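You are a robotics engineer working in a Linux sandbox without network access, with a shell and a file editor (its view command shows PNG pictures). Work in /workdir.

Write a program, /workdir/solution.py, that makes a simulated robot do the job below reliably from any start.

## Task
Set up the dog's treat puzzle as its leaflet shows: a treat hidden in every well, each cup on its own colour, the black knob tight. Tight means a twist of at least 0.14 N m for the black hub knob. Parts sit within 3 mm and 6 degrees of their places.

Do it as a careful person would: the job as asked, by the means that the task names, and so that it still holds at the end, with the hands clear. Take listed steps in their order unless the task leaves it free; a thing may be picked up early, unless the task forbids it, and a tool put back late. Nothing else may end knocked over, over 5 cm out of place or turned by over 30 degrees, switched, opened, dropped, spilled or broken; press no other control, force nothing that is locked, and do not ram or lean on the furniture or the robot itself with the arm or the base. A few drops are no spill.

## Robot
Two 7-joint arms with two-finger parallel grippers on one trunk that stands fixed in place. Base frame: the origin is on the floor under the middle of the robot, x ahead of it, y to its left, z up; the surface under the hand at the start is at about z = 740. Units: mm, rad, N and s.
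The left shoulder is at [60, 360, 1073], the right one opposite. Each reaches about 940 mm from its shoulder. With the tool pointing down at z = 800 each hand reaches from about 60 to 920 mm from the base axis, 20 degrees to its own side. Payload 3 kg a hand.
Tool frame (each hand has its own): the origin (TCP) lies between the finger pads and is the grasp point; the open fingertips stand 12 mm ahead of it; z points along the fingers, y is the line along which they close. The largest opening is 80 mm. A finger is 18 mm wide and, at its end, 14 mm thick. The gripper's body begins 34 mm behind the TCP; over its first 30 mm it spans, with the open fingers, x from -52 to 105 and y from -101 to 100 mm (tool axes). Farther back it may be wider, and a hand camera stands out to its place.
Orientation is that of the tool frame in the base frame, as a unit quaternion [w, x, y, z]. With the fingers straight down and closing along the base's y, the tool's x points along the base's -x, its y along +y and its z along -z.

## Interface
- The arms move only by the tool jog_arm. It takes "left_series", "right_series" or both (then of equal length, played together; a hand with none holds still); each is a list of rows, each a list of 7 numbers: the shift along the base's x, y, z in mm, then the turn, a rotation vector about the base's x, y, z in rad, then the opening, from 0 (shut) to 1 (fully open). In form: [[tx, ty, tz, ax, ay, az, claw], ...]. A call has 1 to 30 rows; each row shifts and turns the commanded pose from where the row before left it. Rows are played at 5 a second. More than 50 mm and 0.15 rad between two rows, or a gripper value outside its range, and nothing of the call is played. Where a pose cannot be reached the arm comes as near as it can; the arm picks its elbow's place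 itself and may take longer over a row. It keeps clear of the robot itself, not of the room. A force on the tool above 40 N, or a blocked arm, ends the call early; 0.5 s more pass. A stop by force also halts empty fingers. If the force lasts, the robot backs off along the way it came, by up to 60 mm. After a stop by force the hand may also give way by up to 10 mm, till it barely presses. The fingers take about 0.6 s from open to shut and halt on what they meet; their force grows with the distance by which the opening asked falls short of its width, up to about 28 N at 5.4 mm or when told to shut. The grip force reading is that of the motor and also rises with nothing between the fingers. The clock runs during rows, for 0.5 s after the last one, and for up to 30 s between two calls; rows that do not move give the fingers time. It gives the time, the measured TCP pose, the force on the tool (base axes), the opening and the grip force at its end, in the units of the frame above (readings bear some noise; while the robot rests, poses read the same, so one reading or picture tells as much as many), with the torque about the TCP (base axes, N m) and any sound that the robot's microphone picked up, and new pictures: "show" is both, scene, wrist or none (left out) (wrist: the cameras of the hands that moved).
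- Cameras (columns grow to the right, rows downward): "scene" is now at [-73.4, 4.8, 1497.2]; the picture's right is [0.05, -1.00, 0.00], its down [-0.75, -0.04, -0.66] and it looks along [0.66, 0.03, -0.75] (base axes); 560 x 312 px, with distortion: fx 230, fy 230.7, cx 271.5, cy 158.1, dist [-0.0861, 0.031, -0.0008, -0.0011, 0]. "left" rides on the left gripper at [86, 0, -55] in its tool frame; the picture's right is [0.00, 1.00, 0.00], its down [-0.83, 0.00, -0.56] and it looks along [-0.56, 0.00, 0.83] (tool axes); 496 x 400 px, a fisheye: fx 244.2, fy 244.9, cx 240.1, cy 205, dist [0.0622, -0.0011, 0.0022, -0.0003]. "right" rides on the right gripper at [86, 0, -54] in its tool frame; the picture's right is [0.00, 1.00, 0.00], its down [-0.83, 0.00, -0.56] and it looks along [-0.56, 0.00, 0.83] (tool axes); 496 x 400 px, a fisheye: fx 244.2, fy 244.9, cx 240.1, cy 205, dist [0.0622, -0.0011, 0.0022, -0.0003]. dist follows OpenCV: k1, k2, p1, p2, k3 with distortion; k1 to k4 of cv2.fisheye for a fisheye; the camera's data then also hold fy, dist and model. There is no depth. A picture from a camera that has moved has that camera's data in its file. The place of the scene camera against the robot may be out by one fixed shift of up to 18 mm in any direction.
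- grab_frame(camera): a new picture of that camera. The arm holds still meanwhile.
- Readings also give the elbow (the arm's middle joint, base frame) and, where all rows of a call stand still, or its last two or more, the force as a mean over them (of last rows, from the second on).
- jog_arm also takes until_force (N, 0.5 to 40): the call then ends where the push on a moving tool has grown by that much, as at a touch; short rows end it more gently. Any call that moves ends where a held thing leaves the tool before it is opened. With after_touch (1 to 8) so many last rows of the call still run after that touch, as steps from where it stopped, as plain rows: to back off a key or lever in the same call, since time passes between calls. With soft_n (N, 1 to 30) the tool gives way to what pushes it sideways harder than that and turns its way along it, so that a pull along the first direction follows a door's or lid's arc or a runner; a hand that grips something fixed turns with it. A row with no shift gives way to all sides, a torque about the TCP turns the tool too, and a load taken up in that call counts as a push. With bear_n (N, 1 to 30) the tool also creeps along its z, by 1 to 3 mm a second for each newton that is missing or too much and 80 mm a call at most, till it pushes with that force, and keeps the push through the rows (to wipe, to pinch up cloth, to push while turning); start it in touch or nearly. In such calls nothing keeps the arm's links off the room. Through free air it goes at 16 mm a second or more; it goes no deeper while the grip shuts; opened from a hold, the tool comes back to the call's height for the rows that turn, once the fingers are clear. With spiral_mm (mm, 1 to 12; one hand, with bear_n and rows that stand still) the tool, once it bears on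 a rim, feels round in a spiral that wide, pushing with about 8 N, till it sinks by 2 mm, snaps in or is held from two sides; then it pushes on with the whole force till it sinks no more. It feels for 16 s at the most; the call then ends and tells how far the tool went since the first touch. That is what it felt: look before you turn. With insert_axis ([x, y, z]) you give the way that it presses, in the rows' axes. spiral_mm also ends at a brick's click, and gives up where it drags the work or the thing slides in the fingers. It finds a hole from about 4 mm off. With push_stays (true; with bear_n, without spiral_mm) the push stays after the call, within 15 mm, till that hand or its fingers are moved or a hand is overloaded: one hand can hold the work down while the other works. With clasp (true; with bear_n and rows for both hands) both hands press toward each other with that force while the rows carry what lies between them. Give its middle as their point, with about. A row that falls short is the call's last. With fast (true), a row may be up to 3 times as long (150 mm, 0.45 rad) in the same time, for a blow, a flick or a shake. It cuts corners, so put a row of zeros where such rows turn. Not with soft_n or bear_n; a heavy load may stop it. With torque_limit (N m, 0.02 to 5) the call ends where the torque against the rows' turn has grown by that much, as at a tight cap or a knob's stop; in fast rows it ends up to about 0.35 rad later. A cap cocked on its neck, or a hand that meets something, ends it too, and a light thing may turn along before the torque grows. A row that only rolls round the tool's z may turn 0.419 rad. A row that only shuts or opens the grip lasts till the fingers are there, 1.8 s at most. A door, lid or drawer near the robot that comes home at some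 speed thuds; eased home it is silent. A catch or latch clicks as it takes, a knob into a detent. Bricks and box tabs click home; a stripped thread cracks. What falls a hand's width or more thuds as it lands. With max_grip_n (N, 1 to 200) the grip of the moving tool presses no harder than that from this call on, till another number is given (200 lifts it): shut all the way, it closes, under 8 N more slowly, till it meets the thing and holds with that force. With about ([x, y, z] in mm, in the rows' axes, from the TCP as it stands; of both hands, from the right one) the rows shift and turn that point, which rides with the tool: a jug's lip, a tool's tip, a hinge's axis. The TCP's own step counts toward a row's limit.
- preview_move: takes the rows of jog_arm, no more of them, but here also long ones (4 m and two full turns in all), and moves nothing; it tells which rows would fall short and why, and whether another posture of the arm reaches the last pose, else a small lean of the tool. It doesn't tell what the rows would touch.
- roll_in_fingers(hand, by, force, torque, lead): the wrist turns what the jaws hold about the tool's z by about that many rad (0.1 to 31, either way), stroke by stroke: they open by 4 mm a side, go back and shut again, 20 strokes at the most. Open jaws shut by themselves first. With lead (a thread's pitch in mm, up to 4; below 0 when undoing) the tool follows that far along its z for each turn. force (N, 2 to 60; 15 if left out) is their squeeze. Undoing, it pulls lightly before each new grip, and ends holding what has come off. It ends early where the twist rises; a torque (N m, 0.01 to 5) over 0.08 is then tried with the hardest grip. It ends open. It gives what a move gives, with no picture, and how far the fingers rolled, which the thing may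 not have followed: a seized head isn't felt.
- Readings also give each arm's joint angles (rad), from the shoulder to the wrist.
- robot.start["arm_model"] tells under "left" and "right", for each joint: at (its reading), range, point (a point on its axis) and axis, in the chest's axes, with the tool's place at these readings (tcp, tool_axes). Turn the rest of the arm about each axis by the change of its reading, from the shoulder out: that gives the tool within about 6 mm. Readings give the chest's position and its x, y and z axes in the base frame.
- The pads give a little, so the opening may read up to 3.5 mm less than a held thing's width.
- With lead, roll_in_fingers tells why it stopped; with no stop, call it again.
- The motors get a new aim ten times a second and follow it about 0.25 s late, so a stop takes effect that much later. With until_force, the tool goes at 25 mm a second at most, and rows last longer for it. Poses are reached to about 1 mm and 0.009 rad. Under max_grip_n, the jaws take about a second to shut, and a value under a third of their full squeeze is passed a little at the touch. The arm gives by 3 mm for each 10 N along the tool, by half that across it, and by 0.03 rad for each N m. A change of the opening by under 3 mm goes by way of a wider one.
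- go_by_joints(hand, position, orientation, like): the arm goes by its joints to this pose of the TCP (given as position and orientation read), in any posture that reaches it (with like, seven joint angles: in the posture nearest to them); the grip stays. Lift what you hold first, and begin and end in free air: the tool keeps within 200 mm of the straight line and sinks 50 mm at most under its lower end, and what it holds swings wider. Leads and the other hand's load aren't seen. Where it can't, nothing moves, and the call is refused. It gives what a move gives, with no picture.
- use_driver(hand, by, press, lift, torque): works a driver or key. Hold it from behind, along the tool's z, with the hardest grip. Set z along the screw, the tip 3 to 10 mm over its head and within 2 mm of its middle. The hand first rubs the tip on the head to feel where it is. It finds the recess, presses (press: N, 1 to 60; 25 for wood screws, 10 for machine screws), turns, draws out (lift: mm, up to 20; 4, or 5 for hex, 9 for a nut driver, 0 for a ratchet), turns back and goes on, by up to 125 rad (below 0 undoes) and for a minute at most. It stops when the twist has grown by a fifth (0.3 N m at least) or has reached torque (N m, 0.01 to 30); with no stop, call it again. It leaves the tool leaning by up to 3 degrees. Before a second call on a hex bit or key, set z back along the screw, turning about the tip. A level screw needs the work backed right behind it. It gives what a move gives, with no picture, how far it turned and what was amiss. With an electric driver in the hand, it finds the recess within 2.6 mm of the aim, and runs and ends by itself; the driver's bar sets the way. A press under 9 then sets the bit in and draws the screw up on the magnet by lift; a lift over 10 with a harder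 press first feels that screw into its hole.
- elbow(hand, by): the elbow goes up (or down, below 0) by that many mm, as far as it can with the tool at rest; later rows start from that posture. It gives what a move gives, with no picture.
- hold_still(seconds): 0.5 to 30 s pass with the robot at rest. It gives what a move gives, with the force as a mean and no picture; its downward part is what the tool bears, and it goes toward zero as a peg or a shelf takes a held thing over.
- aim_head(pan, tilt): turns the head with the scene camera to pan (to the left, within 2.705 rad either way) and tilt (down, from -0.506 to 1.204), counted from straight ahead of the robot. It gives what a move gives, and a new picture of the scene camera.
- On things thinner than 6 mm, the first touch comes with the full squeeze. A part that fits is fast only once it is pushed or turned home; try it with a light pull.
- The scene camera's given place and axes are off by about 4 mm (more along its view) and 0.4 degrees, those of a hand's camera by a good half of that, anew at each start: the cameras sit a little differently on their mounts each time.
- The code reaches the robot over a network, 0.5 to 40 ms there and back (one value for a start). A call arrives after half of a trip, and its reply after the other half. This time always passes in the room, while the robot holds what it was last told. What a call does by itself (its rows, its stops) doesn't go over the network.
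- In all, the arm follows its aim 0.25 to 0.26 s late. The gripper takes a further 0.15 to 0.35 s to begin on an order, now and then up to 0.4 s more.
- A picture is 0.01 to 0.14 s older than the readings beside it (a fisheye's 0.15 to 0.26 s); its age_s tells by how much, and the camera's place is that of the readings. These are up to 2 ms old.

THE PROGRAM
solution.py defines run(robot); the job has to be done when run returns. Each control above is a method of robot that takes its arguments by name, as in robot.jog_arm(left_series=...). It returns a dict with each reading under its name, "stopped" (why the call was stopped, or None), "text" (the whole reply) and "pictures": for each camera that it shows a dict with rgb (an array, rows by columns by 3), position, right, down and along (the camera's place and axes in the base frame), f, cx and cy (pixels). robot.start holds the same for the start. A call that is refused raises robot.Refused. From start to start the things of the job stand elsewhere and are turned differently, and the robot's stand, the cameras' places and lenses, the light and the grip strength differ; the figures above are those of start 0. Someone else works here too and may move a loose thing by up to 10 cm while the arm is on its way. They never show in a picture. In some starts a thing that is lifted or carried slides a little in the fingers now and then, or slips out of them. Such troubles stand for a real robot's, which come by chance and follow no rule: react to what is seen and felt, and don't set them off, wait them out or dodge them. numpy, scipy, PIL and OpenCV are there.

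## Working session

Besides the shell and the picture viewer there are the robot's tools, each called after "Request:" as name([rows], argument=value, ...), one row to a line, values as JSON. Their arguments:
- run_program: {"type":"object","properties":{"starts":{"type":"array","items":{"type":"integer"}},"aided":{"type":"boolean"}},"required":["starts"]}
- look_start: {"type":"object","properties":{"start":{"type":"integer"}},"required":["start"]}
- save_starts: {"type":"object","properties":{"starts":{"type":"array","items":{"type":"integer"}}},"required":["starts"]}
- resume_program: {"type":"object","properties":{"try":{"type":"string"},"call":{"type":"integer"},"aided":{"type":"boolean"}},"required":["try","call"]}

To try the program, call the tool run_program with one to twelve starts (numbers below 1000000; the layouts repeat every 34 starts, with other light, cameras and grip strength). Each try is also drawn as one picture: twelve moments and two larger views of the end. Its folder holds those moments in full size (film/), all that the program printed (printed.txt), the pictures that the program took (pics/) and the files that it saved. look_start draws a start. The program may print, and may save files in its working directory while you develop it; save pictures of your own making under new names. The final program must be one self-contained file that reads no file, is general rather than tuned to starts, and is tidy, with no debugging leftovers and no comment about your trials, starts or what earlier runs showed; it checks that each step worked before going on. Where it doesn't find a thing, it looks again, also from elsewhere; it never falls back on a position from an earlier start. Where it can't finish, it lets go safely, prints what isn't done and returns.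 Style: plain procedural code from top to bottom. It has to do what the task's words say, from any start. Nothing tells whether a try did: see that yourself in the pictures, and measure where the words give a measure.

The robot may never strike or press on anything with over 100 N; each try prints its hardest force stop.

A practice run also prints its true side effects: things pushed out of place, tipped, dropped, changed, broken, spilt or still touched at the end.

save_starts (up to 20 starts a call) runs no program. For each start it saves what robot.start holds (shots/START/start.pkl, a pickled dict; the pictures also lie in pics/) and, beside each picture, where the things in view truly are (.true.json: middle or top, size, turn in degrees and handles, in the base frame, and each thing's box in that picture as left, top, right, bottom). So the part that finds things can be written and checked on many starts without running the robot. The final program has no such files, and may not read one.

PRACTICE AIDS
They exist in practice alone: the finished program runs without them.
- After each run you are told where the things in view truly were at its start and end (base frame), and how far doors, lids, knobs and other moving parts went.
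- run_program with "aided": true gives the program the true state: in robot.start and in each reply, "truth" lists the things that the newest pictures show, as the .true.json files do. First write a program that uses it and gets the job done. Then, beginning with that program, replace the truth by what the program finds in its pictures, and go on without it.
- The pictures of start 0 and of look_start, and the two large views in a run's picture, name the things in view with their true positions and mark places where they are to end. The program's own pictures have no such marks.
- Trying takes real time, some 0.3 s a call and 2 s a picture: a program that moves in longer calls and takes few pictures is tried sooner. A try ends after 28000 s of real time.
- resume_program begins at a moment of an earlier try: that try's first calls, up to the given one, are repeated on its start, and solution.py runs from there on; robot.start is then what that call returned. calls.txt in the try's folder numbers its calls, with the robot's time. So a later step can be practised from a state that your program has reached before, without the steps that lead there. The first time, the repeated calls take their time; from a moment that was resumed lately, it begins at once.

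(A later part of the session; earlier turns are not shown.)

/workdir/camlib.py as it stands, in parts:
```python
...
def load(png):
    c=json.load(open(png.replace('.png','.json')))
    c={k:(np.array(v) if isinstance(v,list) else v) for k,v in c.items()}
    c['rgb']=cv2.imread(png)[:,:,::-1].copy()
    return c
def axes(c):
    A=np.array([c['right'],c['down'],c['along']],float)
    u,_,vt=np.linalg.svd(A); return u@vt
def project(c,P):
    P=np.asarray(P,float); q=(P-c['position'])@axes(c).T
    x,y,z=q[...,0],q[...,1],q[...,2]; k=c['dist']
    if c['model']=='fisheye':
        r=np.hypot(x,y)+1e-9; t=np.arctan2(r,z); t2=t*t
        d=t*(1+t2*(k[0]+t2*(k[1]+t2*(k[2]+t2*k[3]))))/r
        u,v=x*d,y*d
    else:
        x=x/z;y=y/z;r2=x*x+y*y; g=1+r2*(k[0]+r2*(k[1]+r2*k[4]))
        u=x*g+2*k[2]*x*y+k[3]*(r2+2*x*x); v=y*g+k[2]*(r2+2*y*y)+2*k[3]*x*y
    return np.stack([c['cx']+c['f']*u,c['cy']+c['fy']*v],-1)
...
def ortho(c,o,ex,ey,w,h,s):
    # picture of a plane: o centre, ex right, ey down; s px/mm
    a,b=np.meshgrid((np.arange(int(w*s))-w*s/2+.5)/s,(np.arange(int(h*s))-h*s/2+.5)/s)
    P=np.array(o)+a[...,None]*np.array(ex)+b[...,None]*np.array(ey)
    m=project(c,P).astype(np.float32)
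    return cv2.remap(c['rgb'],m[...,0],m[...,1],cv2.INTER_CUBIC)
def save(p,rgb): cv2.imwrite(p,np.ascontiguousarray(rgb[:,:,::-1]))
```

View /workdir/view/a.png

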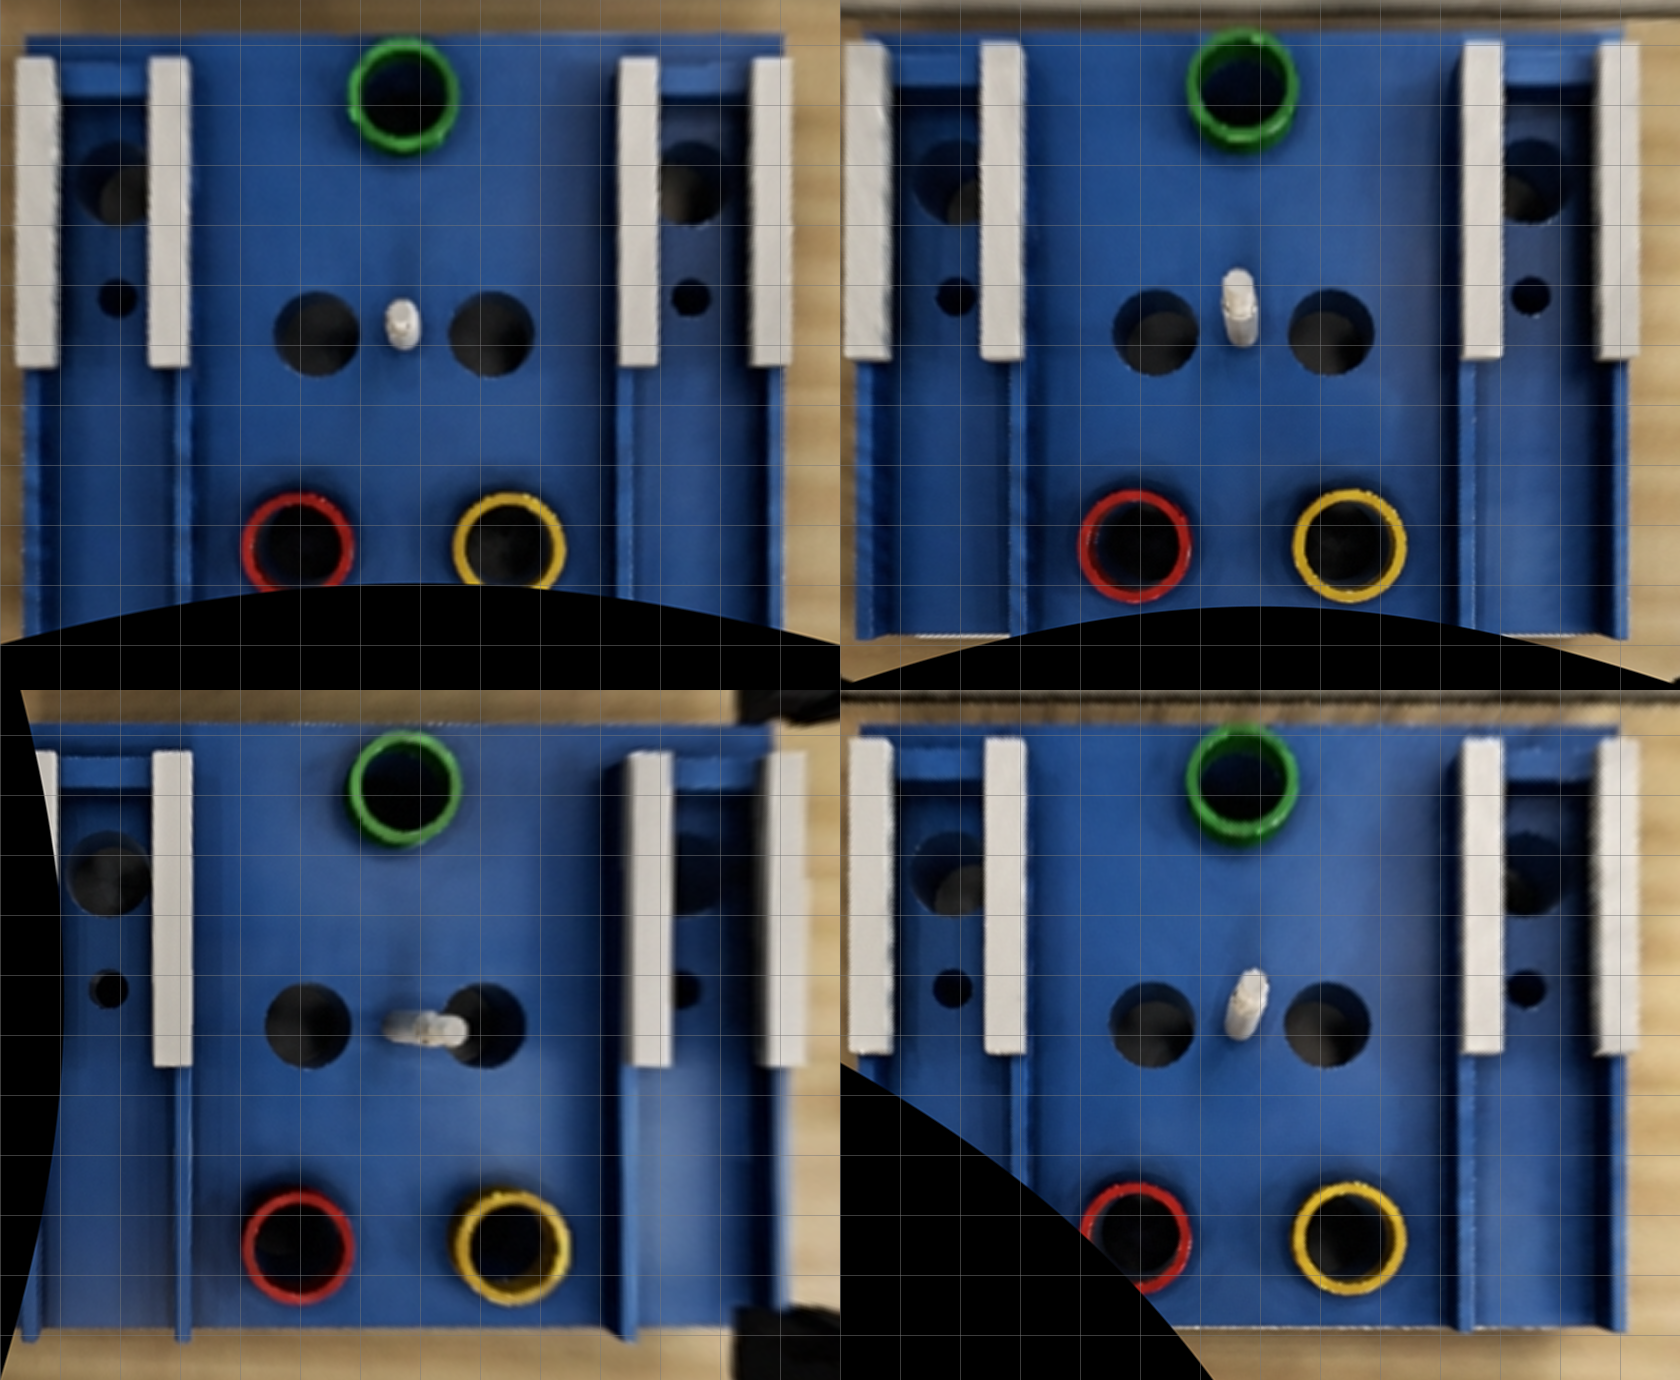

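```bash
cd /workdir; cat > fit0.py <<'E'
from camlib import *
from scipy.spatial.transform import Rotation as Rot
from scipy.optimize import least_squares
from scipy.ndimage import gaussian_filter1d
def lathe(prof,x=0,y=0,n=36):
    a=np.arange(n)*2*np.pi/n
    return np.concatenate([np.stack([x+r*np.cos(a),y+r*np.sin(a),np.full(n,z,float)],1) for r,z in prof])
def box(x0,x1,y0,y1,z0,z1):
    return np.array([[x,y,z] for x in (x0,x1) for y in (y0,y1) for z in (z0,z1)],float)
def hullpts(c,P,gap=2.5):
    d=P-c['position']; w=d.mean(0); w/=np.linalg.norm(w)
    u=np.cross(w,c['down']); u/=np.linalg.norm(u); v=np.cross(w,u)
    g=np.stack([d@u,d@v],1)/(d@w)[:,None]
    h=cv2.convexHull((g*1000).astype(np.float32),returnPoints=False)[:,0]
    h2=np.roll(h,-1); px=project(c,P)
    L=np.linalg.norm(px[h2]-px[h],axis=1); cum=np.r_[0,np.cumsum(L)]
    s=np.arange(0.5,cum[-1],gap); k=np.searchsorted(cum,s)-1; t=(s-cum[k])/L[k]
    i,j=h[k],h2[k]
    X=P[i]+(P[j]-P[i])*t[:,None]; p=project(c,X); tg=project(c,X+(P[j]-P[i])*.01)-p
    n=np.stack([tg[:,1],-tg[:,0]],1); n/=np.linalg.norm(n,axis=1,keepdims=True)
    n*=np.sign(np.sum(n*(p-px.mean(0))))
    return i,j,t,p,n
def edges(c,p,n,reach,gam=1.0):
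    s=np.arange(-reach-2,reach+2.01,.5)
    q=(p[:,None]+n[:,None]*s[None,:,None]).astype(np.float32)
    pr=cv2.remap((c['rgb'].astype(np.float32)/255)**gam,q[...,0],q[...,1],cv2.INTER_CUBIC)
    g=np.linalg.norm(gaussian_filter1d(pr,1.2,axis=1,order=1),axis=2)
    k=np.argmax((g*np.exp(-.5*(s/reach)**2))[:,4:-4],1)+4; r=np.arange(len(p))
    for _ in range(2): k=np.clip(k+(g[r,k+1]>g[r,k])-(g[r,k-1]>g[r,k])*1,2,len(s)-3)
    a,b,cc=g[r,k-1],g[r,k],g[r,k+1]
    o=np.clip(.5*(a-cc)/(a-2*b+cc-1e-9),-1,1)
    ok=(p[:,0]>8)&(p[:,0]<487)&(p[:,1]>8)&(p[:,1]<268)&(b>.008)
    return s[k]+o*.5,ok
def adj(c,m):
    A=axes(c); c=dict(c); c['position']=c['position']+m[:3]@A
    B=Rot.from_rotvec(m[3:6]).as_matrix().T@A
    c['right'],c['down'],c['along']=B
    if len(m)>6: c['f']=c['f']*(1+m[6]); c['fy']=c['fy']*(1+m[6])
    return c
def fit(cams,model,par,free,reaches=(8,5,3,2,2,1.5),gam=1.0,mount=None,freem=True,draw=None):
    par=dict(par); m=np.zeros(6) if mount is None else mount
    def world(par):
        R=Rot.from_euler('z',par['yaw'],degrees=True).as_matrix()
        return [P@R.T+[par['x'],par['y'],par['z']] for P in model(par)]
    for it,reach in enumerate(reaches):
        W=world(par); obs=[]
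        for ci,c0 in enumerate(cams):
            c=adj(c0,m); off=0; I=[]
            im=cv2.resize(c['rgb'],None,fx=3,fy=3,interpolation=cv2.INTER_CUBIC)
            H=[cv2.convexHull(project(c,P).astype(np.float32)) for P in W]
            for k,P in enumerate(W):
                i,j,t,p,n=hullpts(c,P); e,ok=edges(c,p,n,reach,gam)
                for k2 in range(len(W)):
                    if k2!=k and len(W)<5: ok&=np.array([cv2.pointPolygonTest(H[k2],(float(a),float(b)),True)<-1 for a,b in p])
                I.append((i[ok]+off,j[ok]+off,t[ok],(p+n*e[:,None])[ok],n[ok])); off+=len(P)
                for a in p[ok]: cv2.circle(im,tuple(np.round(a*3+1).astype(int)),1,(255,0,255),-1)
            if draw and it==len(reaches)-1: save(f'view/{draw}{ci}.png',im[::-1,::-1])
            obs.append([np.concatenate(v) for v in zip(*I)])
        fr=free if it>0 else [f for f in free if f in 'xyz']
        def res(v):
            q=dict(par); q.update(zip(fr,v)); mm=v[len(fr):] if freem else m; P=np.concatenate(world(q)); out=[]
            for c0,(i,j,t,e,n) in zip(cams,obs):
                out.append(np.sum((project(adj(c0,mm),P[i]+(P[j]-P[i])*t[:,None])-e)*n,1))
            return np.concatenate(out)
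        r=least_squares(res,np.r_[[par[f] for f in fr],m if freem else []],loss='cauchy',f_scale=max(.3,reach/6),x_scale='jac',max_nfev=15)
        par.update(zip(fr,r.x)); 
        if freem: m=r.x[len(fr):]
    print('med',np.median(abs(r.fun)).round(3),len(r.fun),'mount',m[:3].round(2),np.degrees(m[3:6]).round(2),m[6:])
    print({k:round(float(v),2) for k,v in par.items()})
    return par,m
def basemodel(p):
    o=[]
    for s in (1,-1):
        o+=[lathe([(p['wr'],0)],0,s*p['wy']),lathe([(p['wr'],0)],p['tx'],s*p['ty']),lathe([(p['pr'],0)],p['px'],s*p['ty'])]
        o+=[lathe([(p['rr'],0),(p['rr'],p['rh'])],p['rx'],s*p['ry'])]
        o+=[box(p['r0'],p['r1'],s*(p['ty']+t*p['ri']),s*(p['ty']+t*p['ro']),p['rz0'],p['rz1']) for t in (1,-1)]
    return o+[lathe([(p['rr'],0),(p['rr'],p['rh'])],p['gx'],0)]
BP=dict(x=652,y=100,z=775,yaw=0,wr=14.2,wy=29,tx=50,ty=96,pr=6.5,px=12,rr=17.5,rh=6,rx=-70,ry=35,gx=77,r0=-11,r1=87,ri=13,ro=26,rz0=7,rz1=10)
if __name__=='__main__':
    d='runs/005_start0/pics/'
    L=[load(d+n+'_left.png') for n in ['039','043','046','050','053','057','060','064','067','071','074','078']]
    for gam in (1,2.2):
        p,m=fit(L,basemodel,BP,list(BP),gam=gam,draw='f')
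    pickle.dump(m,open('mountL0.pkl','wb'))
    p,m=fit(L,basemodel,p,list(BP),reaches=(2,2,1.5),gam=2.2,mount=np.r_[m,0])
E
time python3 fit0.py
```

```text
med 0.213 7197 mount [1.57 0.14 1.56] [-0.14  0.03  0.13] []
{'x': 655.0, 'y': 102.15, 'z': 775.01, 'yaw': -0.11, 'wr': 14.27, 'wy': 29.02, 'tx': 50.06, 'ty': 95.0, 'pr': 6.55, 'px': 12.02, 'rr': 17.68, 'rh': 6.85, 'rx': -70.11, 'ry': 34.14, 'gx': 76.04, 'r0': -12.19, 'r1': 85.07, 'ri': 14.83, 'ro': 26.97, 'rz0': 10.73, 'rz1': 10.67}
med 0.218 6911 mount [1.53 0.17 1.48] [-0.15  0.04  0.12] []
{'x': 655.05, 'y': 102.09, 'z': 774.97, 'yaw': -0.09, 'wr': 14.57, 'wy': 29.02, 'tx': 50.07, 'ty': 95.04, 'pr': 6.82, 'px': 12.0, 'rr': 17.46, 'rh': 7.01, 'rx': -70.18, 'ry': 34.12, 'gx': 75.63, 'r0': -12.01, 'r1': 84.85, 'ri': 15.12, 'ro': 26.8, 'rz0': 10.75, 'rz1': 10.91}
med 0.22 6910 mount [1.53 0.17 1.49] [-0.15  0.04  0.12] [-4.39257306e-05]
{'x': 655.05, 'y': 102.09, 'z': 774.97, 'yaw': -0.09, 'wr': 14.57, 'wy': 29.02, 'tx': 50.07, 'ty': 95.04, 'pr': 6.82, 'px': 12.0, 'rr': 17.45, 'rh': 7.0, 'rx': -70.18, 'ry': 34.12, 'gx': 75.63, 'r0': -12.01, 'r1': 84.85, 'ri': 15.12, 'ro': 26.8, 'rz0': 10.75, 'rz1': 10.91}
real	0m28.333s
user	0m38.105s
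sys	0m0.524s
```

```bash
cd /workdir; cat > fit1.py <<'E'
from fit0 import *
m=pickle.load(open('mountL0.pkl','rb'))
d='runs/005_start0/pics/'
L={n:adj(load(d+n+'_left.png'),m) for n in ['039','043','046','050','053','057','060','064','067','071','074','078','083','086','090','094','097']}
def grid(im,s,x0,y0,step=10):
    im=im.copy(); h,w=im.shape[:2]
    for k in range(-30,31):
        x=int(round(w/2+k*step*s-.5)); y=int(round(h/2+k*step*s-.5))
        if 0<=x<w: im[::2,x]=(255,255,0) if k==0 else (160,160,160)
        if 0<=y<h: im[y,::2]=(255,255,0) if k==0 else (160,160,160)
    return im
def gm(im): return (255*(im/255.)**.7).astype(np.uint8)
o=[grid(gm(ortho(L['050'],[705,197,z],[0,-1,0],[-1,0,0],80,100,6)),6,0,0) for z in (783,786)]
o+=[grid(gm(ortho(L['060'],[595,197,z],[0,-1,0],[-1,0,0],80,100,6)),6,0,0) for z in (775,783)]
o2=[grid(gm(ortho(L['078'],[655,102,795],[0,-1,0],[0,0,-1],48,60,10)),10,0,0),grid(gm(ortho(L['067'],[655,102,795],[-1,0,0],[0,0,-1],48,60,10)),10,0,0),
 grid(gm(ortho(L['090'],[585,397,779],[-1,0,0],[0,-1,0],48,60,10)),10,0,0),grid(gm(ortho(L['094'],[560,397,764],[0,-1,0],[0,0,-1],48,60,10)),10,0,0)]
save('view/a.png',np.vstack([np.hstack(o),np.hstack(o2)]))
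E
python3 fit1.py
```

```text
(no output)
```

View /workdir/view/a.png

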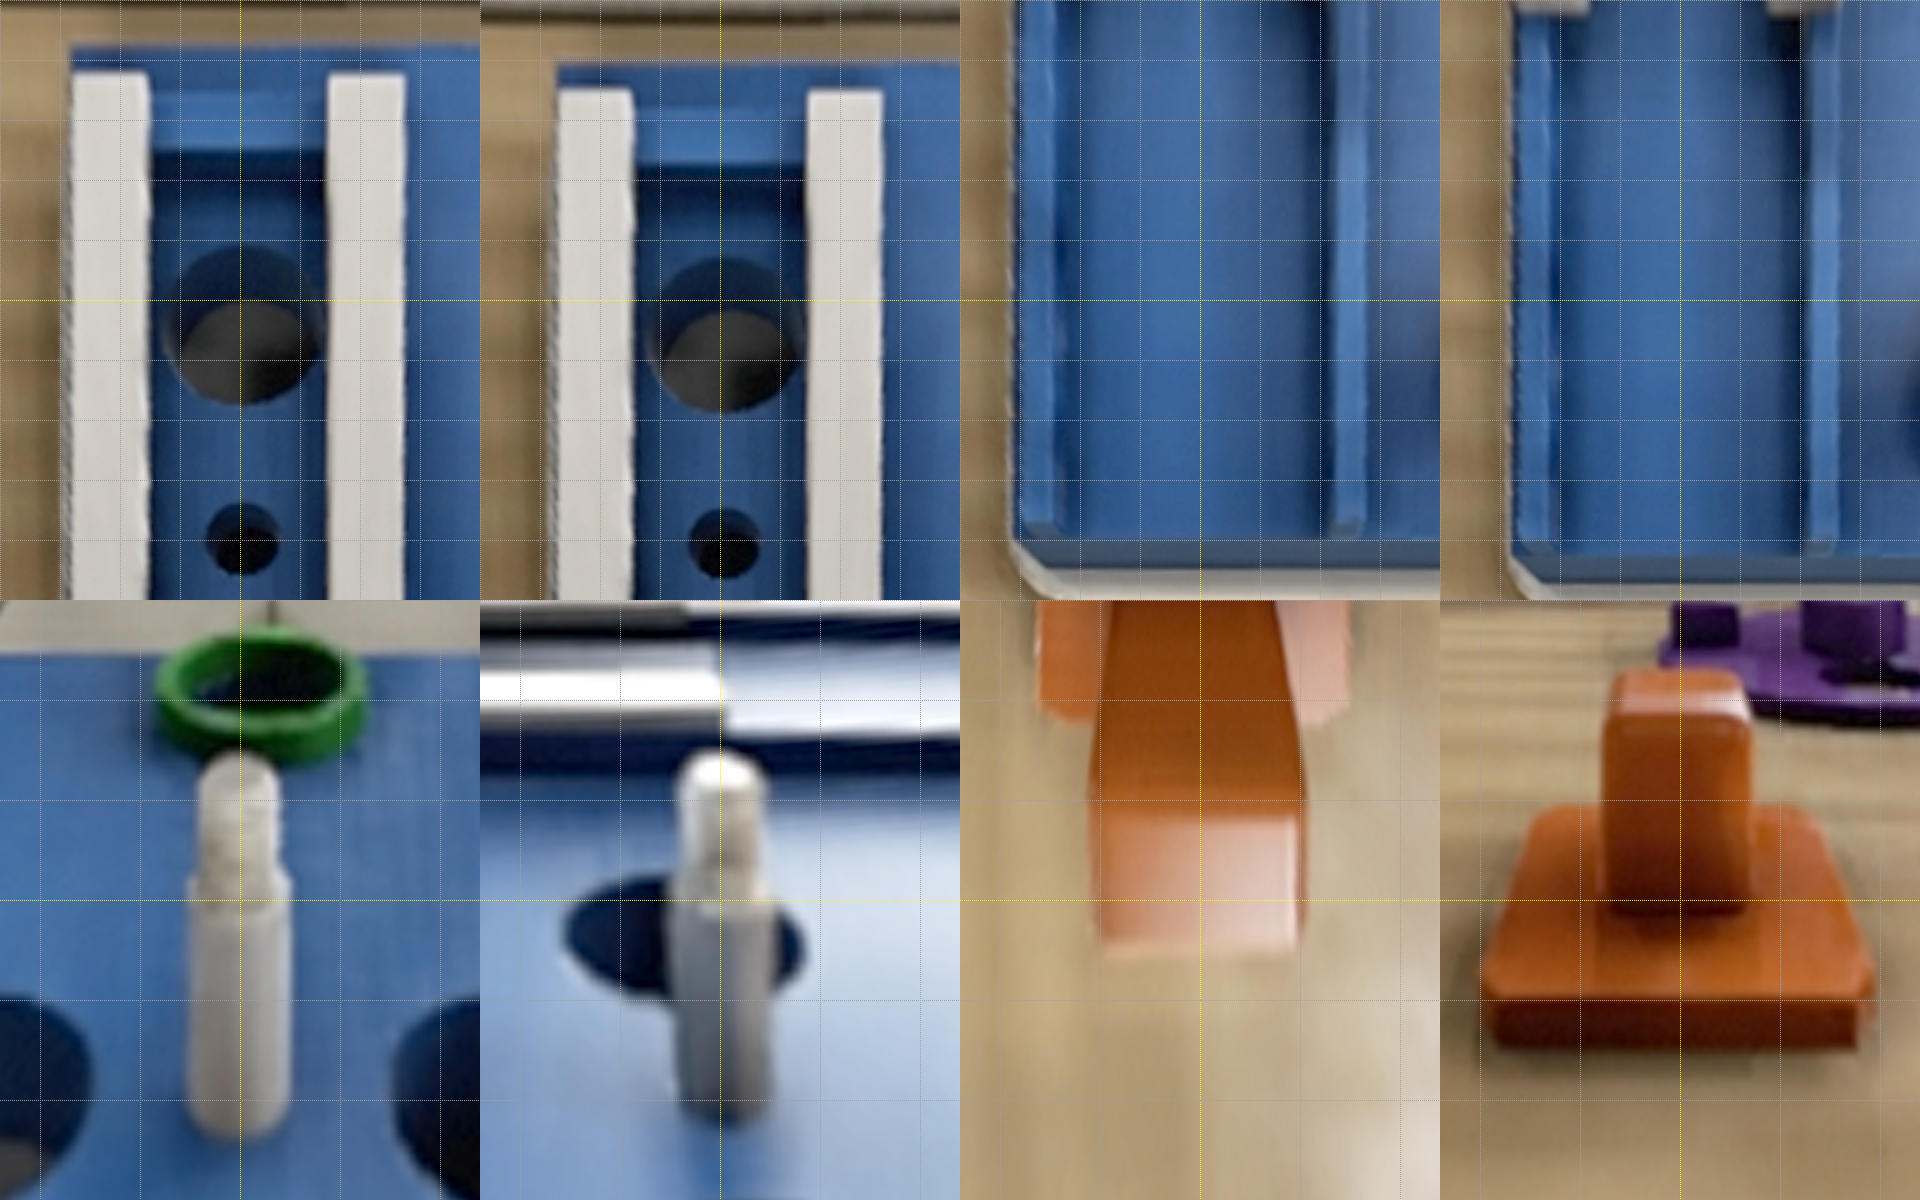

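```bash
cd /workdir; cat > xbase.py <<'E'
import numpy as np, cv2, pickle
from scipy.spatial.transform import Rotation as Rot
DOWN=Rot.from_quat([0,1,0,0])
S={}
def note(r):
    S['r']=r; return r
def pose(h):
    r=S['r']; q=r[h+'_orientation']
    return np.array(r[h+'_position'],float),Rot.from_quat([q[1],q[2],q[3],q[0]])
def ori(yaw=0,pitch=0,roll=0):
    return Rot.from_euler('z',yaw,degrees=True)*Rot.from_euler('y',-pitch,degrees=True)*Rot.from_euler('x',roll,degrees=True)*DOWN
def brief(h):
    r=S['r']; p,R=pose(h)
    return f"t={r['time']} p={p} rv={np.round((R*DOWN.inv()).as_rotvec(degrees=True),1)} F={r[h+'_ft_force']} T={r[h+'_wrist_torque']} w={r[h+'_grip_width']} gf={r[h+'_finger_force']} stop={r['stopped']}"
def extra_text():
    known=('time','left_','right_','chest','head','left j','right j')
    return ' / '.join(l for l in S['r']['text'].split('\n') if not l.startswith(known))
def jog(h,d=(0,0,0),rv=(0,0,0),g=None,step=45,extra=0,rstep=.14,n=None,**kw):
    if g is not None: S[h]=g
    g=S[h]; d=np.array(d,float); rv=np.array(rv,float)
    n=n or max(1,int(np.ceil(max(np.linalg.norm(d)/step,np.linalg.norm(rv)/rstep))))
    rows=[[*(d/n),*(rv/n),g]]*n+[[0,0,0,0,0,0,g]]*extra
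    rows=[[float(v) for v in r] for r in rows]
    for i in range(0,len(rows),30):
        r=note(S['robot'].jog_arm(**{h+'_series':rows[i:i+30]},**kw))
        if r['stopped']: break
    return r
def move(h,p=None,R=None,g=None,tol=None,quiet=False,**kw):
    p0,R0=pose(h)
    p=p0 if p is None else np.array(p,float); R=R0 if R is None else R
    r=jog(h,p-p0,(R*R0.inv()).as_rotvec(),g,**kw); errs=[]
    if tol:
        for _ in range(8):
            p0,R0=pose(h); e=p-p0; errs.append(round(float(np.linalg.norm(e)),1))
            if np.linalg.norm(e)<tol: break
            r=jog(h,e*.8,(R*R0.inv()).as_rotvec()*.6)
    if not quiet: print(h[0],'->',np.round(p,1),errs,brief(h),extra_text())
    return r
def snap(h):
    r=S['robot'].grab_frame(camera=h); return r['pictures'][h]
def view(h,p,R):
    move(h,p,R,extra=2,quiet=True); return snap(h)
def begin(robot):
    S['robot']=robot; note(robot.start); S['left']=S['right']=1.0
E
cat > x3.py <<'E'
def run(robot):
    begin(robot)
    move('left',[500,400,1050])
    move('right',[640,60,950])
    for p,R in [([680,95,900],ori()),([660,10,850],ori()),([640,80,880],ori(90)),([640,95,880],ori(45)),([640,95,860],ori(0,20)),([640,95,880],ori(-40))]:
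        view('right',p,R)
    move('right',[640,0,950],ori())
    move('right',[690,-178,900])
    view('right',[690,-178,820],ori(0,25))
    view('right',[720,-178,830],ori(90,10))
    move('right',[600,-178,900],ori(90))
    view('right',[498,-183,830],ori(90,15))
    move('right',[416,-25,850],ori(90))
    view('right',[416,-45,790],ori(90,20))
    view('right',[446,30,790],ori(90,25))
    move('right',[430,48,850],ori(0))
    view('right',[440,48,790],ori(0,20))
    view('right',[446,48,800],ori(-60,20))
    view('right',[460,48,800],ori(0,0))
    for p in [[500,-100,900],[600,-100,850],[600,-100,830],[600,-100,820],[700,-100,850],[700,-100,830],[500,-250,850]]:
        move('right',p,ori(),tol=.4)
    move('right',[520,-100,1000],ori(0))
    view('left',[560,100,1060],ori(-90,35))
    move('right',[520,-120,1000],ori(90))
    snap('left')
    move('right',[520,-120,1000],ori(-90),g=0.3,extra=4)
    snap('left')
    print(robot.preview_move(right_series=[[420,-200,-220,0,0,0,1]]))
    print(robot.preview_move(right_series=[[20,0,0,0,0,0,1]]))
E
cat xbase.py x3.py > solution.py
```

```text
(no output)
```

Request:
run_program(starts=[0])

```text
start 0: the program ran to its end; ended at 93 s after 89 calls; force stops 0; side effects: none; picture: runs/006_start0/film.png
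truly, at the start (base frame, mm): liver treat middle [369.0, 18.0, 748.0], turned 26.0 degrees; liver treat middle [504.0, -88.0, 757.0], turned -47.0 degrees; liver treat middle [446.0, 48.0, 751.0], turned -89.0 degrees; liver treat middle [404.0, 114.0, 748.0], turned -31.0 degrees; liver treat middle [477.0, 184.0, 757.0], turned -15.0 degrees; liver treat middle [475.0, 318.0, 757.0], turned -25.0 degrees; liver treat middle [478.0, 94.0, 757.0], turned 144.0 degrees; red hiding cup middle [808.0, -280.0, 762.0], turned 22.0 degrees; yellow hiding cup middle [720.0, -178.0, 766.0], turned -90.0 degrees; green hiding cup middle [880.0, -207.0, 757.0], turned -149.0 degrees; orange sliding cover middle [384.0, 255.0, 755.0], turned 160.0 degrees; white locking peg middle [498.0, -183.0, 771.0], turned -158.0 degrees; orange sliding cover middle [585.0, 397.0, 764.0], turned -90.0 degrees; white locking peg middle [484.0, -139.0, 771.0], turned 2.0 degrees; purple spinner wheel middle [710.0, 352.0, 759.0], turned -90.0 degrees; black hub knob middle [416.0, -25.0, 749.0], turned 2.0 degrees
truly, at the end (base frame, mm): liver treat middle [369.0, 18.0, 748.0], turned 26.0 degrees; liver treat middle [504.0, -88.0, 757.0], turned -47.0 degrees; liver treat middle [446.0, 48.0, 751.0], turned -89.0 degrees; liver treat middle [404.0, 114.0, 748.0], turned -31.0 degrees; liver treat middle [477.0, 184.0, 757.0], turned -15.0 degrees; liver treat middle [475.0, 318.0, 757.0], turned -25.0 degrees; liver treat middle [478.0, 94.0, 757.0], turned 144.0 degrees; red hiding cup middle [808.0, -280.0, 762.0], turned 22.0 degrees; yellow hiding cup middle [736.0, -128.0, 766.0], turned -92.0 degrees; green hiding cup middle [880.0, -207.0, 757.0], turned -149.0 degrees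; orange sliding cover middle [384.0, 255.0, 755.0], turned 160.0 degrees; white locking peg middle [498.0, -183.0, 771.0], turned -158.0 degrees; orange sliding cover middle [585.0, 397.0, 764.0], turned -90.0 degrees; white locking peg middle [484.0, -139.0, 771.0], turned 2.0 degrees; purple spinner wheel middle [710.0, 352.0, 759.0], turned -90.0 degrees; black hub knob middle [416.0, -25.0, 749.0], turned 2.0 degrees
9.9 gf=0.1 stop=None 
r -> [ 600. -178.  900.] [] t=25.7 p=[ 599.4 -178.   899.7] rv=[-0.3 -0.1 89.7] F=[-0.1, -1.3, -0.4] T=[0.02, 0.01, -0.02] w=79.9 gf=0.0 stop=None 
r -> [416. -25. 850.] [] t=28.6 p=[417.9 -26.8 848.6] rv=[-0.1 -0.1 89.8] F=[0.4, -0.3, -0.6] T=[0.08, -0.03, 0.0] w=79.9 gf=0.0 stop=None 
r -> [430.  48. 850.] [] t=34.5 p=[431.   50.  851.6] rv=[ 0.2 -0.3 -0.2] F=[0.7, 0.4, -0.4] T=[-0.02, -0.01, 0.01] w=79.9 gf=0.1 stop=None 
r -> [ 500. -100.  900.] [2.1, 0.4] t=43.7 p=[499.9 -99.8 900.3] rv=[0.1 0.1 0. ] F=[-0.9, -0.3, -0.2] T=[-0.01, -0.02, 0.01] w=79.9 gf=0.1 stop=None 
r -> [ 600. -100.  850.] [2.5, 1.0, 0.4, 0.4] t=47.0 p=[ 599.8 -100.   850.3] rv=[0.  0.  0.1] F=[0.2, 0.3, -0.4] T=[0.02, 0.03, 0.01] w=79.9 gf=0.1 stop=None 
r -> [ 600. -100.  830.] [0.4, 1.3, 1.0, 0.4, 0.4, 0.4, 0.9, 0.5] t=53.8 p=[600.9 -99.6 829.7] rv=[0.  0.  0.1] F=[-0.2, 0.8, -0.1] T=[0.02, 0.01, 0.02] w=79.9 gf=0.2 stop=None 
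r -> [ 600. -100.  820.] [1.0, 0.5, 0.5, 0.5, 0.7, 0.9, 0.9, 0.9] t=60.4 p=[600.7 -99.4 821.1] rv=[ 0.  -0.1  0. ] F=[0.2, -0.2, 0.0] T=[-0.01, 0.02, 0.01] w=79.9 gf=0.0 stop=None 
r -> [ 700. -100.  850.] [1.7, 0.7, 0.5, 0.4, 0.4] t=64.4 p=[699.8 -99.7 850.1] rv=[0. 0. 0.] F=[0.5, -0.2, 0.1] T=[-0.01, 0.0, 0.04] w=79.9 gf=0.0 stop=None 
r -> [ 700. -100.  830.] [0.8, 0.8, 0.6, 0.7, 0.8, 0.5, 0.6, 0.6] t=71.2 p=[699.8 -99.3 829.5] rv=[0. 0. 0.] F=[0.7, -0.4, 0.6] T=[-0.02, 0.01, 0.01] w=79.9 gf=0.0 stop=None 
r -> [ 500. -250.  850.] [2.0, 0.6, 1.3, 1.2, 1.1, 0.7, 0.3] t=78.8 p=[ 500.1 -250.1  850.3] rv=[0. 0. 0.] F=[0.3, 0.5, -0.6] T=[0.0, -0.03, -0.01] w=79.9 gf=0.0 stop=None 
r -> [ 520. -100. 1000.] [] t=80.3 p=[520.1 -99.3 999.6] rv=[-0.2  0.   0. ] F=[0.3, -0.8, 0.0] T=[0.02, 0.02, -0.03] w=79.9 gf=0.2 stop=None 
r -> [ 520. -120. 1000.] [] t=86.7 p=[ 520.  -120.8 1000.4] rv=[ 0.1  0.1 90. ] F=[-0.1, -0.6, 0.1] T=[0.0, 0.0, 0.02] w=79.9 gf=0.1 stop=None 
r -> [ 520. -120. 1000.] [] t=92.7 p=[ 519.3 -121.3 1000.9] rv=[  0.1  -0.3 -90.1] F=[0.2, -0.2, -0.5] T=[-0.01, 0.02, 0.0] w=24.2 gf=0.1 stop=None 
{'stopped': None, 'text': 'right hand would fall short: row 1 (row 1: the arm is stretched; short by 94.0 mm and 0.0 rad; no clear posture reaches the last pose from here)', 'right hand would fall short': 'row 1 (row 1: the arm is stretched; short by 94.0 mm and 0.0 rad; no clear posture reaches the last pose from here)', 'pictures': {}}
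{'stopped': None, 'text': 'every row is in reach', 'every row is in reach': '', 'pictures': {}}
```

```bash
cd /workdir; ls runs/006_start0/pics/*.png | xargs -n1 basename | tr '\n' ' '
```

```text
000_left.png 000_right.png 000_scene.png 004_right.png 007_right.png 009_right.png 012_right.png 014_right.png 016_right.png 021_right.png 024_right.png 027_right.png 031_right.png 033_right.png 037_right.png 039_right.png 042_right.png 097_left.png 100_left.png 103_left.png 
```

```bash
cd /workdir; head -6 runs/006_start0/printed.txt; sed -n 14,28p runs/006_start0/calls.txt; python3 -c "
from camlib import *
d='runs/006_start0/pics/'
def g(n,k=1.3): 
    c=load(d+n+'.png'); print(n,c['position'],c['along'])
    return cv2.resize(c['rgb'][::-1,::-1].copy(),None,fx=k,fy=k,interpolation=cv2.INTER_CUBIC)
a=[g(n) for n in ['021_right','024_right','027_right','033_right','037_right','039_right','097_left','100_left','103_left']]
save('view/b.png',np.vstack([np.hstack(a[i:i+3]) for i in (0,3,6)]))
"
```

```text
l -> [ 500.  400. 1050.] [] t=0.9 p=[ 499.9  401.4 1049.5] rv=[-0.1 -0.2 -0.1] F=[-0.2, 0.0, 0.9] T=[0.02, 0.01, 0.0] w=80.0 gf=0.0 stop=None 
r -> [640.  60. 950.] [] t=2.7 p=[639.2  63.7 952.1] rv=[-0.1  0.1 -0.1] F=[0.3, -0.1, 0.1] T=[0.03, 0.02, 0.03] w=79.9 gf=0.1 stop=None 
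r -> [640.   0. 950.] [] t=17.5 p=[6.397e+02 9.000e-01 9.513e+02] rv=[0.2 0.  0.1] F=[-0.6, 0.0, 0.4] T=[-0.02, -0.02, 0.01] w=79.9 gf=0.1 stop=None 
r -> [ 690. -178.  900.] [] t=19.0 p=[ 690.5 -177.3  897.9] rv=[ 0.3  0.1 -0.1] F=[0.1, -0.2, 0.0] T=[-0.03, -0.01, -0.01] w=79.9 gf=0.1 stop=None 
r -> [ 600. -178.  900.] [] t=25.7 p=[ 599.4 -178.   899.7] rv=[-0.3 -0.1 89.7] F=[-0.1, -1.3, -0.4] T=[0.02, 0.01, -0.02] w=79.9 gf=0.0 stop=None 
r -> [416. -25. 850.] [] t=28.6 p=[417.9 -26.8 848.6] rv=[-0.1 -0.1 89.8] F=[0.4, -0.3, -0.6] T=[0.08, -0.03, 0.0] w=79.9 gf=0.0 stop=None 
14 15.8 s grab_frame
15 17.5 s jog_arm
16 19.0 s jog_arm
17 20.8 s jog_arm
18 20.8 s grab_frame
19 24.2 s jog_arm
20 24.2 s grab_frame
21 25.7 s jog_arm
22 27.2 s jog_arm
23 27.3 s grab_frame
24 28.6 s jog_arm
25 30.1 s jog_arm
26 30.2 s grab_frame
27 31.5 s jog_arm
28 31.6 s grab_frame
021_right [ 590.  -179.1  833.1] [ 0.8621 -0.0037 -0.5066]
024_right [ 721.2 -272.9  868.6] [-0.0015  0.6965 -0.7175]
027_right [ 498.5 -278.8  861.7] [-0.008   0.7555 -0.6552]
033_right [445.1 -71.6 803.2] [ 0.0022  0.8583 -0.513 ]
037_right [342.   47.1 810. ] [ 0.8112 -0.0013 -0.5847]
039_right [396.5 134.7 823.5] [ 0.4063 -0.7012 -0.5859]
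097_left [ 558.7  200.9 1054.1] [ 3.000e-04 -9.358e-01 -3.526e-01]
100_left [ 558.6  201.1 1054.1] [ 6.000e-04 -9.357e-01 -3.528e-01]
103_left [ 558.8  201.2 1054. ] [ 6.000e-04 -9.357e-01 -3.529e-01]
```

View /workdir/view/b.png

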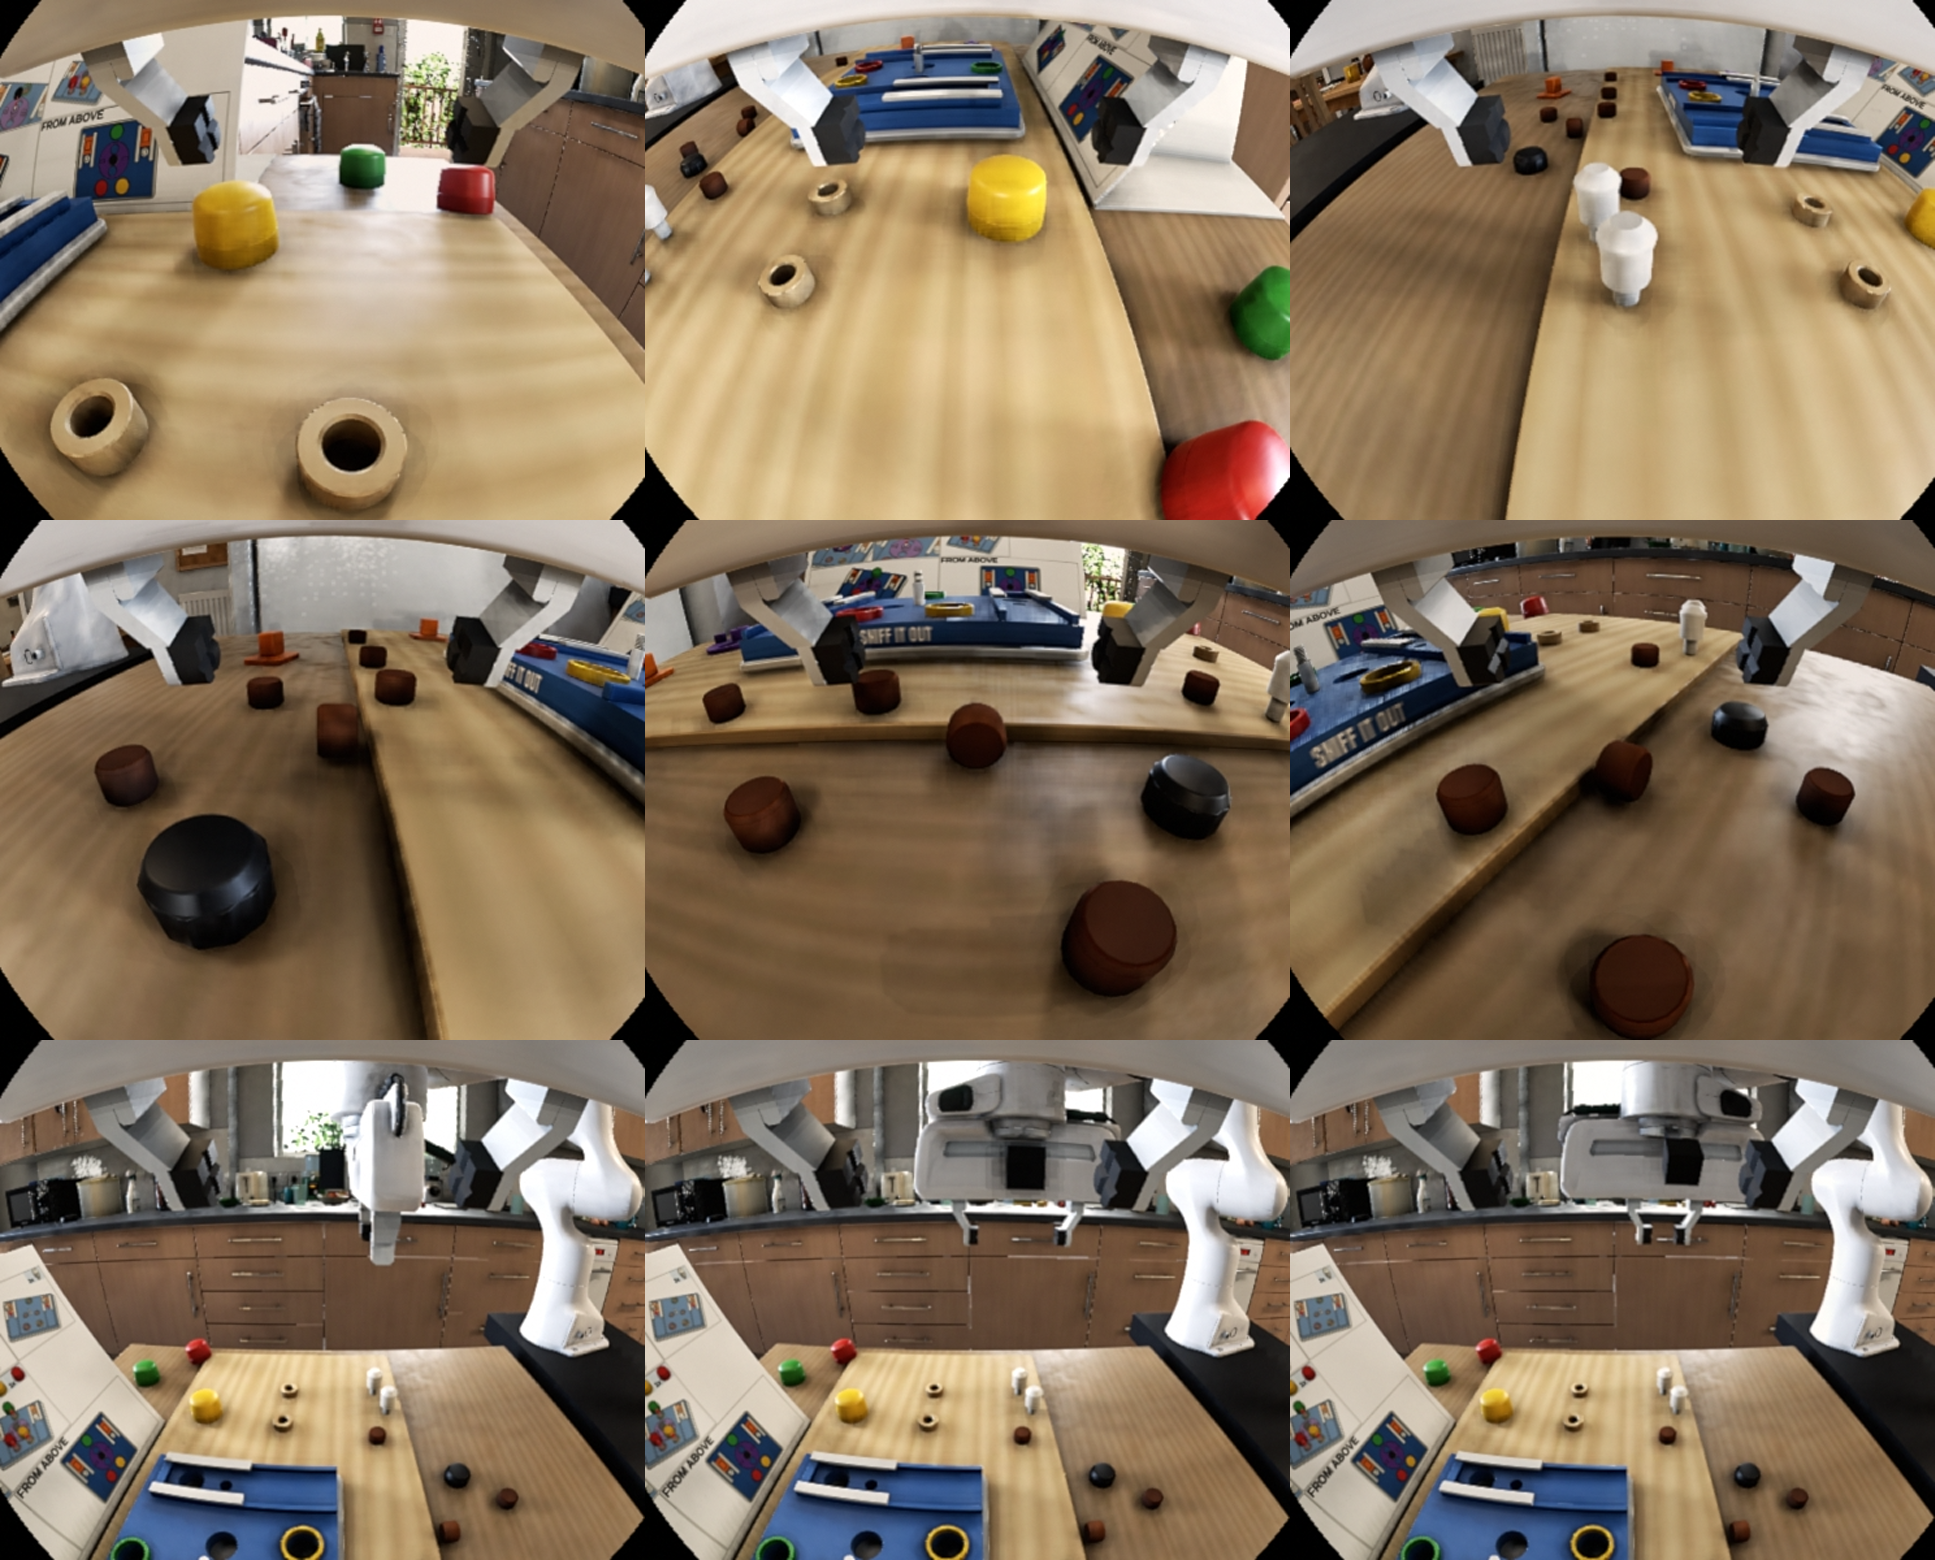

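```bash
cd /workdir; cat > fit2.py <<'E'
from fit0 import *
d='runs/006_start0/pics/'; d5='runs/005_start0/pics/'
BP.update(x=655,y=102,z=775,wr=14.5,ty=95,pr=6.8,rh=7,ry=34,gx=76,r0=-12,r1=85,ri=15,ro=27,rz0=8,rz1=11)
R=[load(d+n+'_right.png') for n in ['004','007','009','012','014','016']]
p,mr=fit(R,basemodel,BP,['x','y','z','yaw'],gam=2.2)
pickle.dump(mr,open('mountR0.pkl','wb'))
ml=pickle.load(open('mountL0.pkl','rb'))
def gm(im): return (255*(im/255.)**.55).astype(np.uint8)
def side(c,P,w=50,h=60,s=9):
    a=np.array(P)-c['position']; a[2]=0; a/=np.linalg.norm(a); ex=np.array([a[1],-a[0],0])
    im=gm(ortho(c,P,ex,[0,0,-1],w,h,s)); H,W=im.shape[:2]
    for k in range(-30,31):
        x=int(round(W/2+k*10*s-.5)); y=int(round(H/2+k*10*s-.5))
        if 0<=x<W: im[::4,x]=(0,255,255)
        if 0<=y<H: im[y,::4]=(0,255,255)
    return im
r=lambda n,dd=d:adj(load(dd+n+'_right.png'),mr)
o=[side(r('107',d5),[484,-139,769]),side(r('111',d5),[416,-25,750]),side(r('111',d5),[369,18,750]),side(r('021'),[736,-128,769]),
side(r('033'),[446,48,750]),side(r('037'),[446,48,750]),side(r('107',d5),[504,-88,759]),side(r('021'),[625,-183,759])]
save('view/a.png',np.vstack([np.hstack(o[:4]),np.hstack(o[4:])]))
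E
python3 fit2.py
```

```text
med 0.397 3861 mount [ 1.13 -0.92  1.6 ] [-0.02 -0.26  0.09] []
{'x': 655.75, 'y': 101.85, 'z': 775.33, 'yaw': -0.14, 'wr': 14.5, 'wy': 29.0, 'tx': 50.0, 'ty': 95.0, 'pr': 6.8, 'px': 12.0, 'rr': 17.5, 'rh': 7.0, 'rx': -70.0, 'ry': 34.0, 'gx': 76.0, 'r0': -12.0, 'r1': 85.0, 'ri': 15.0, 'ro': 27.0, 'rz0': 8.0, 'rz1': 11.0}
```

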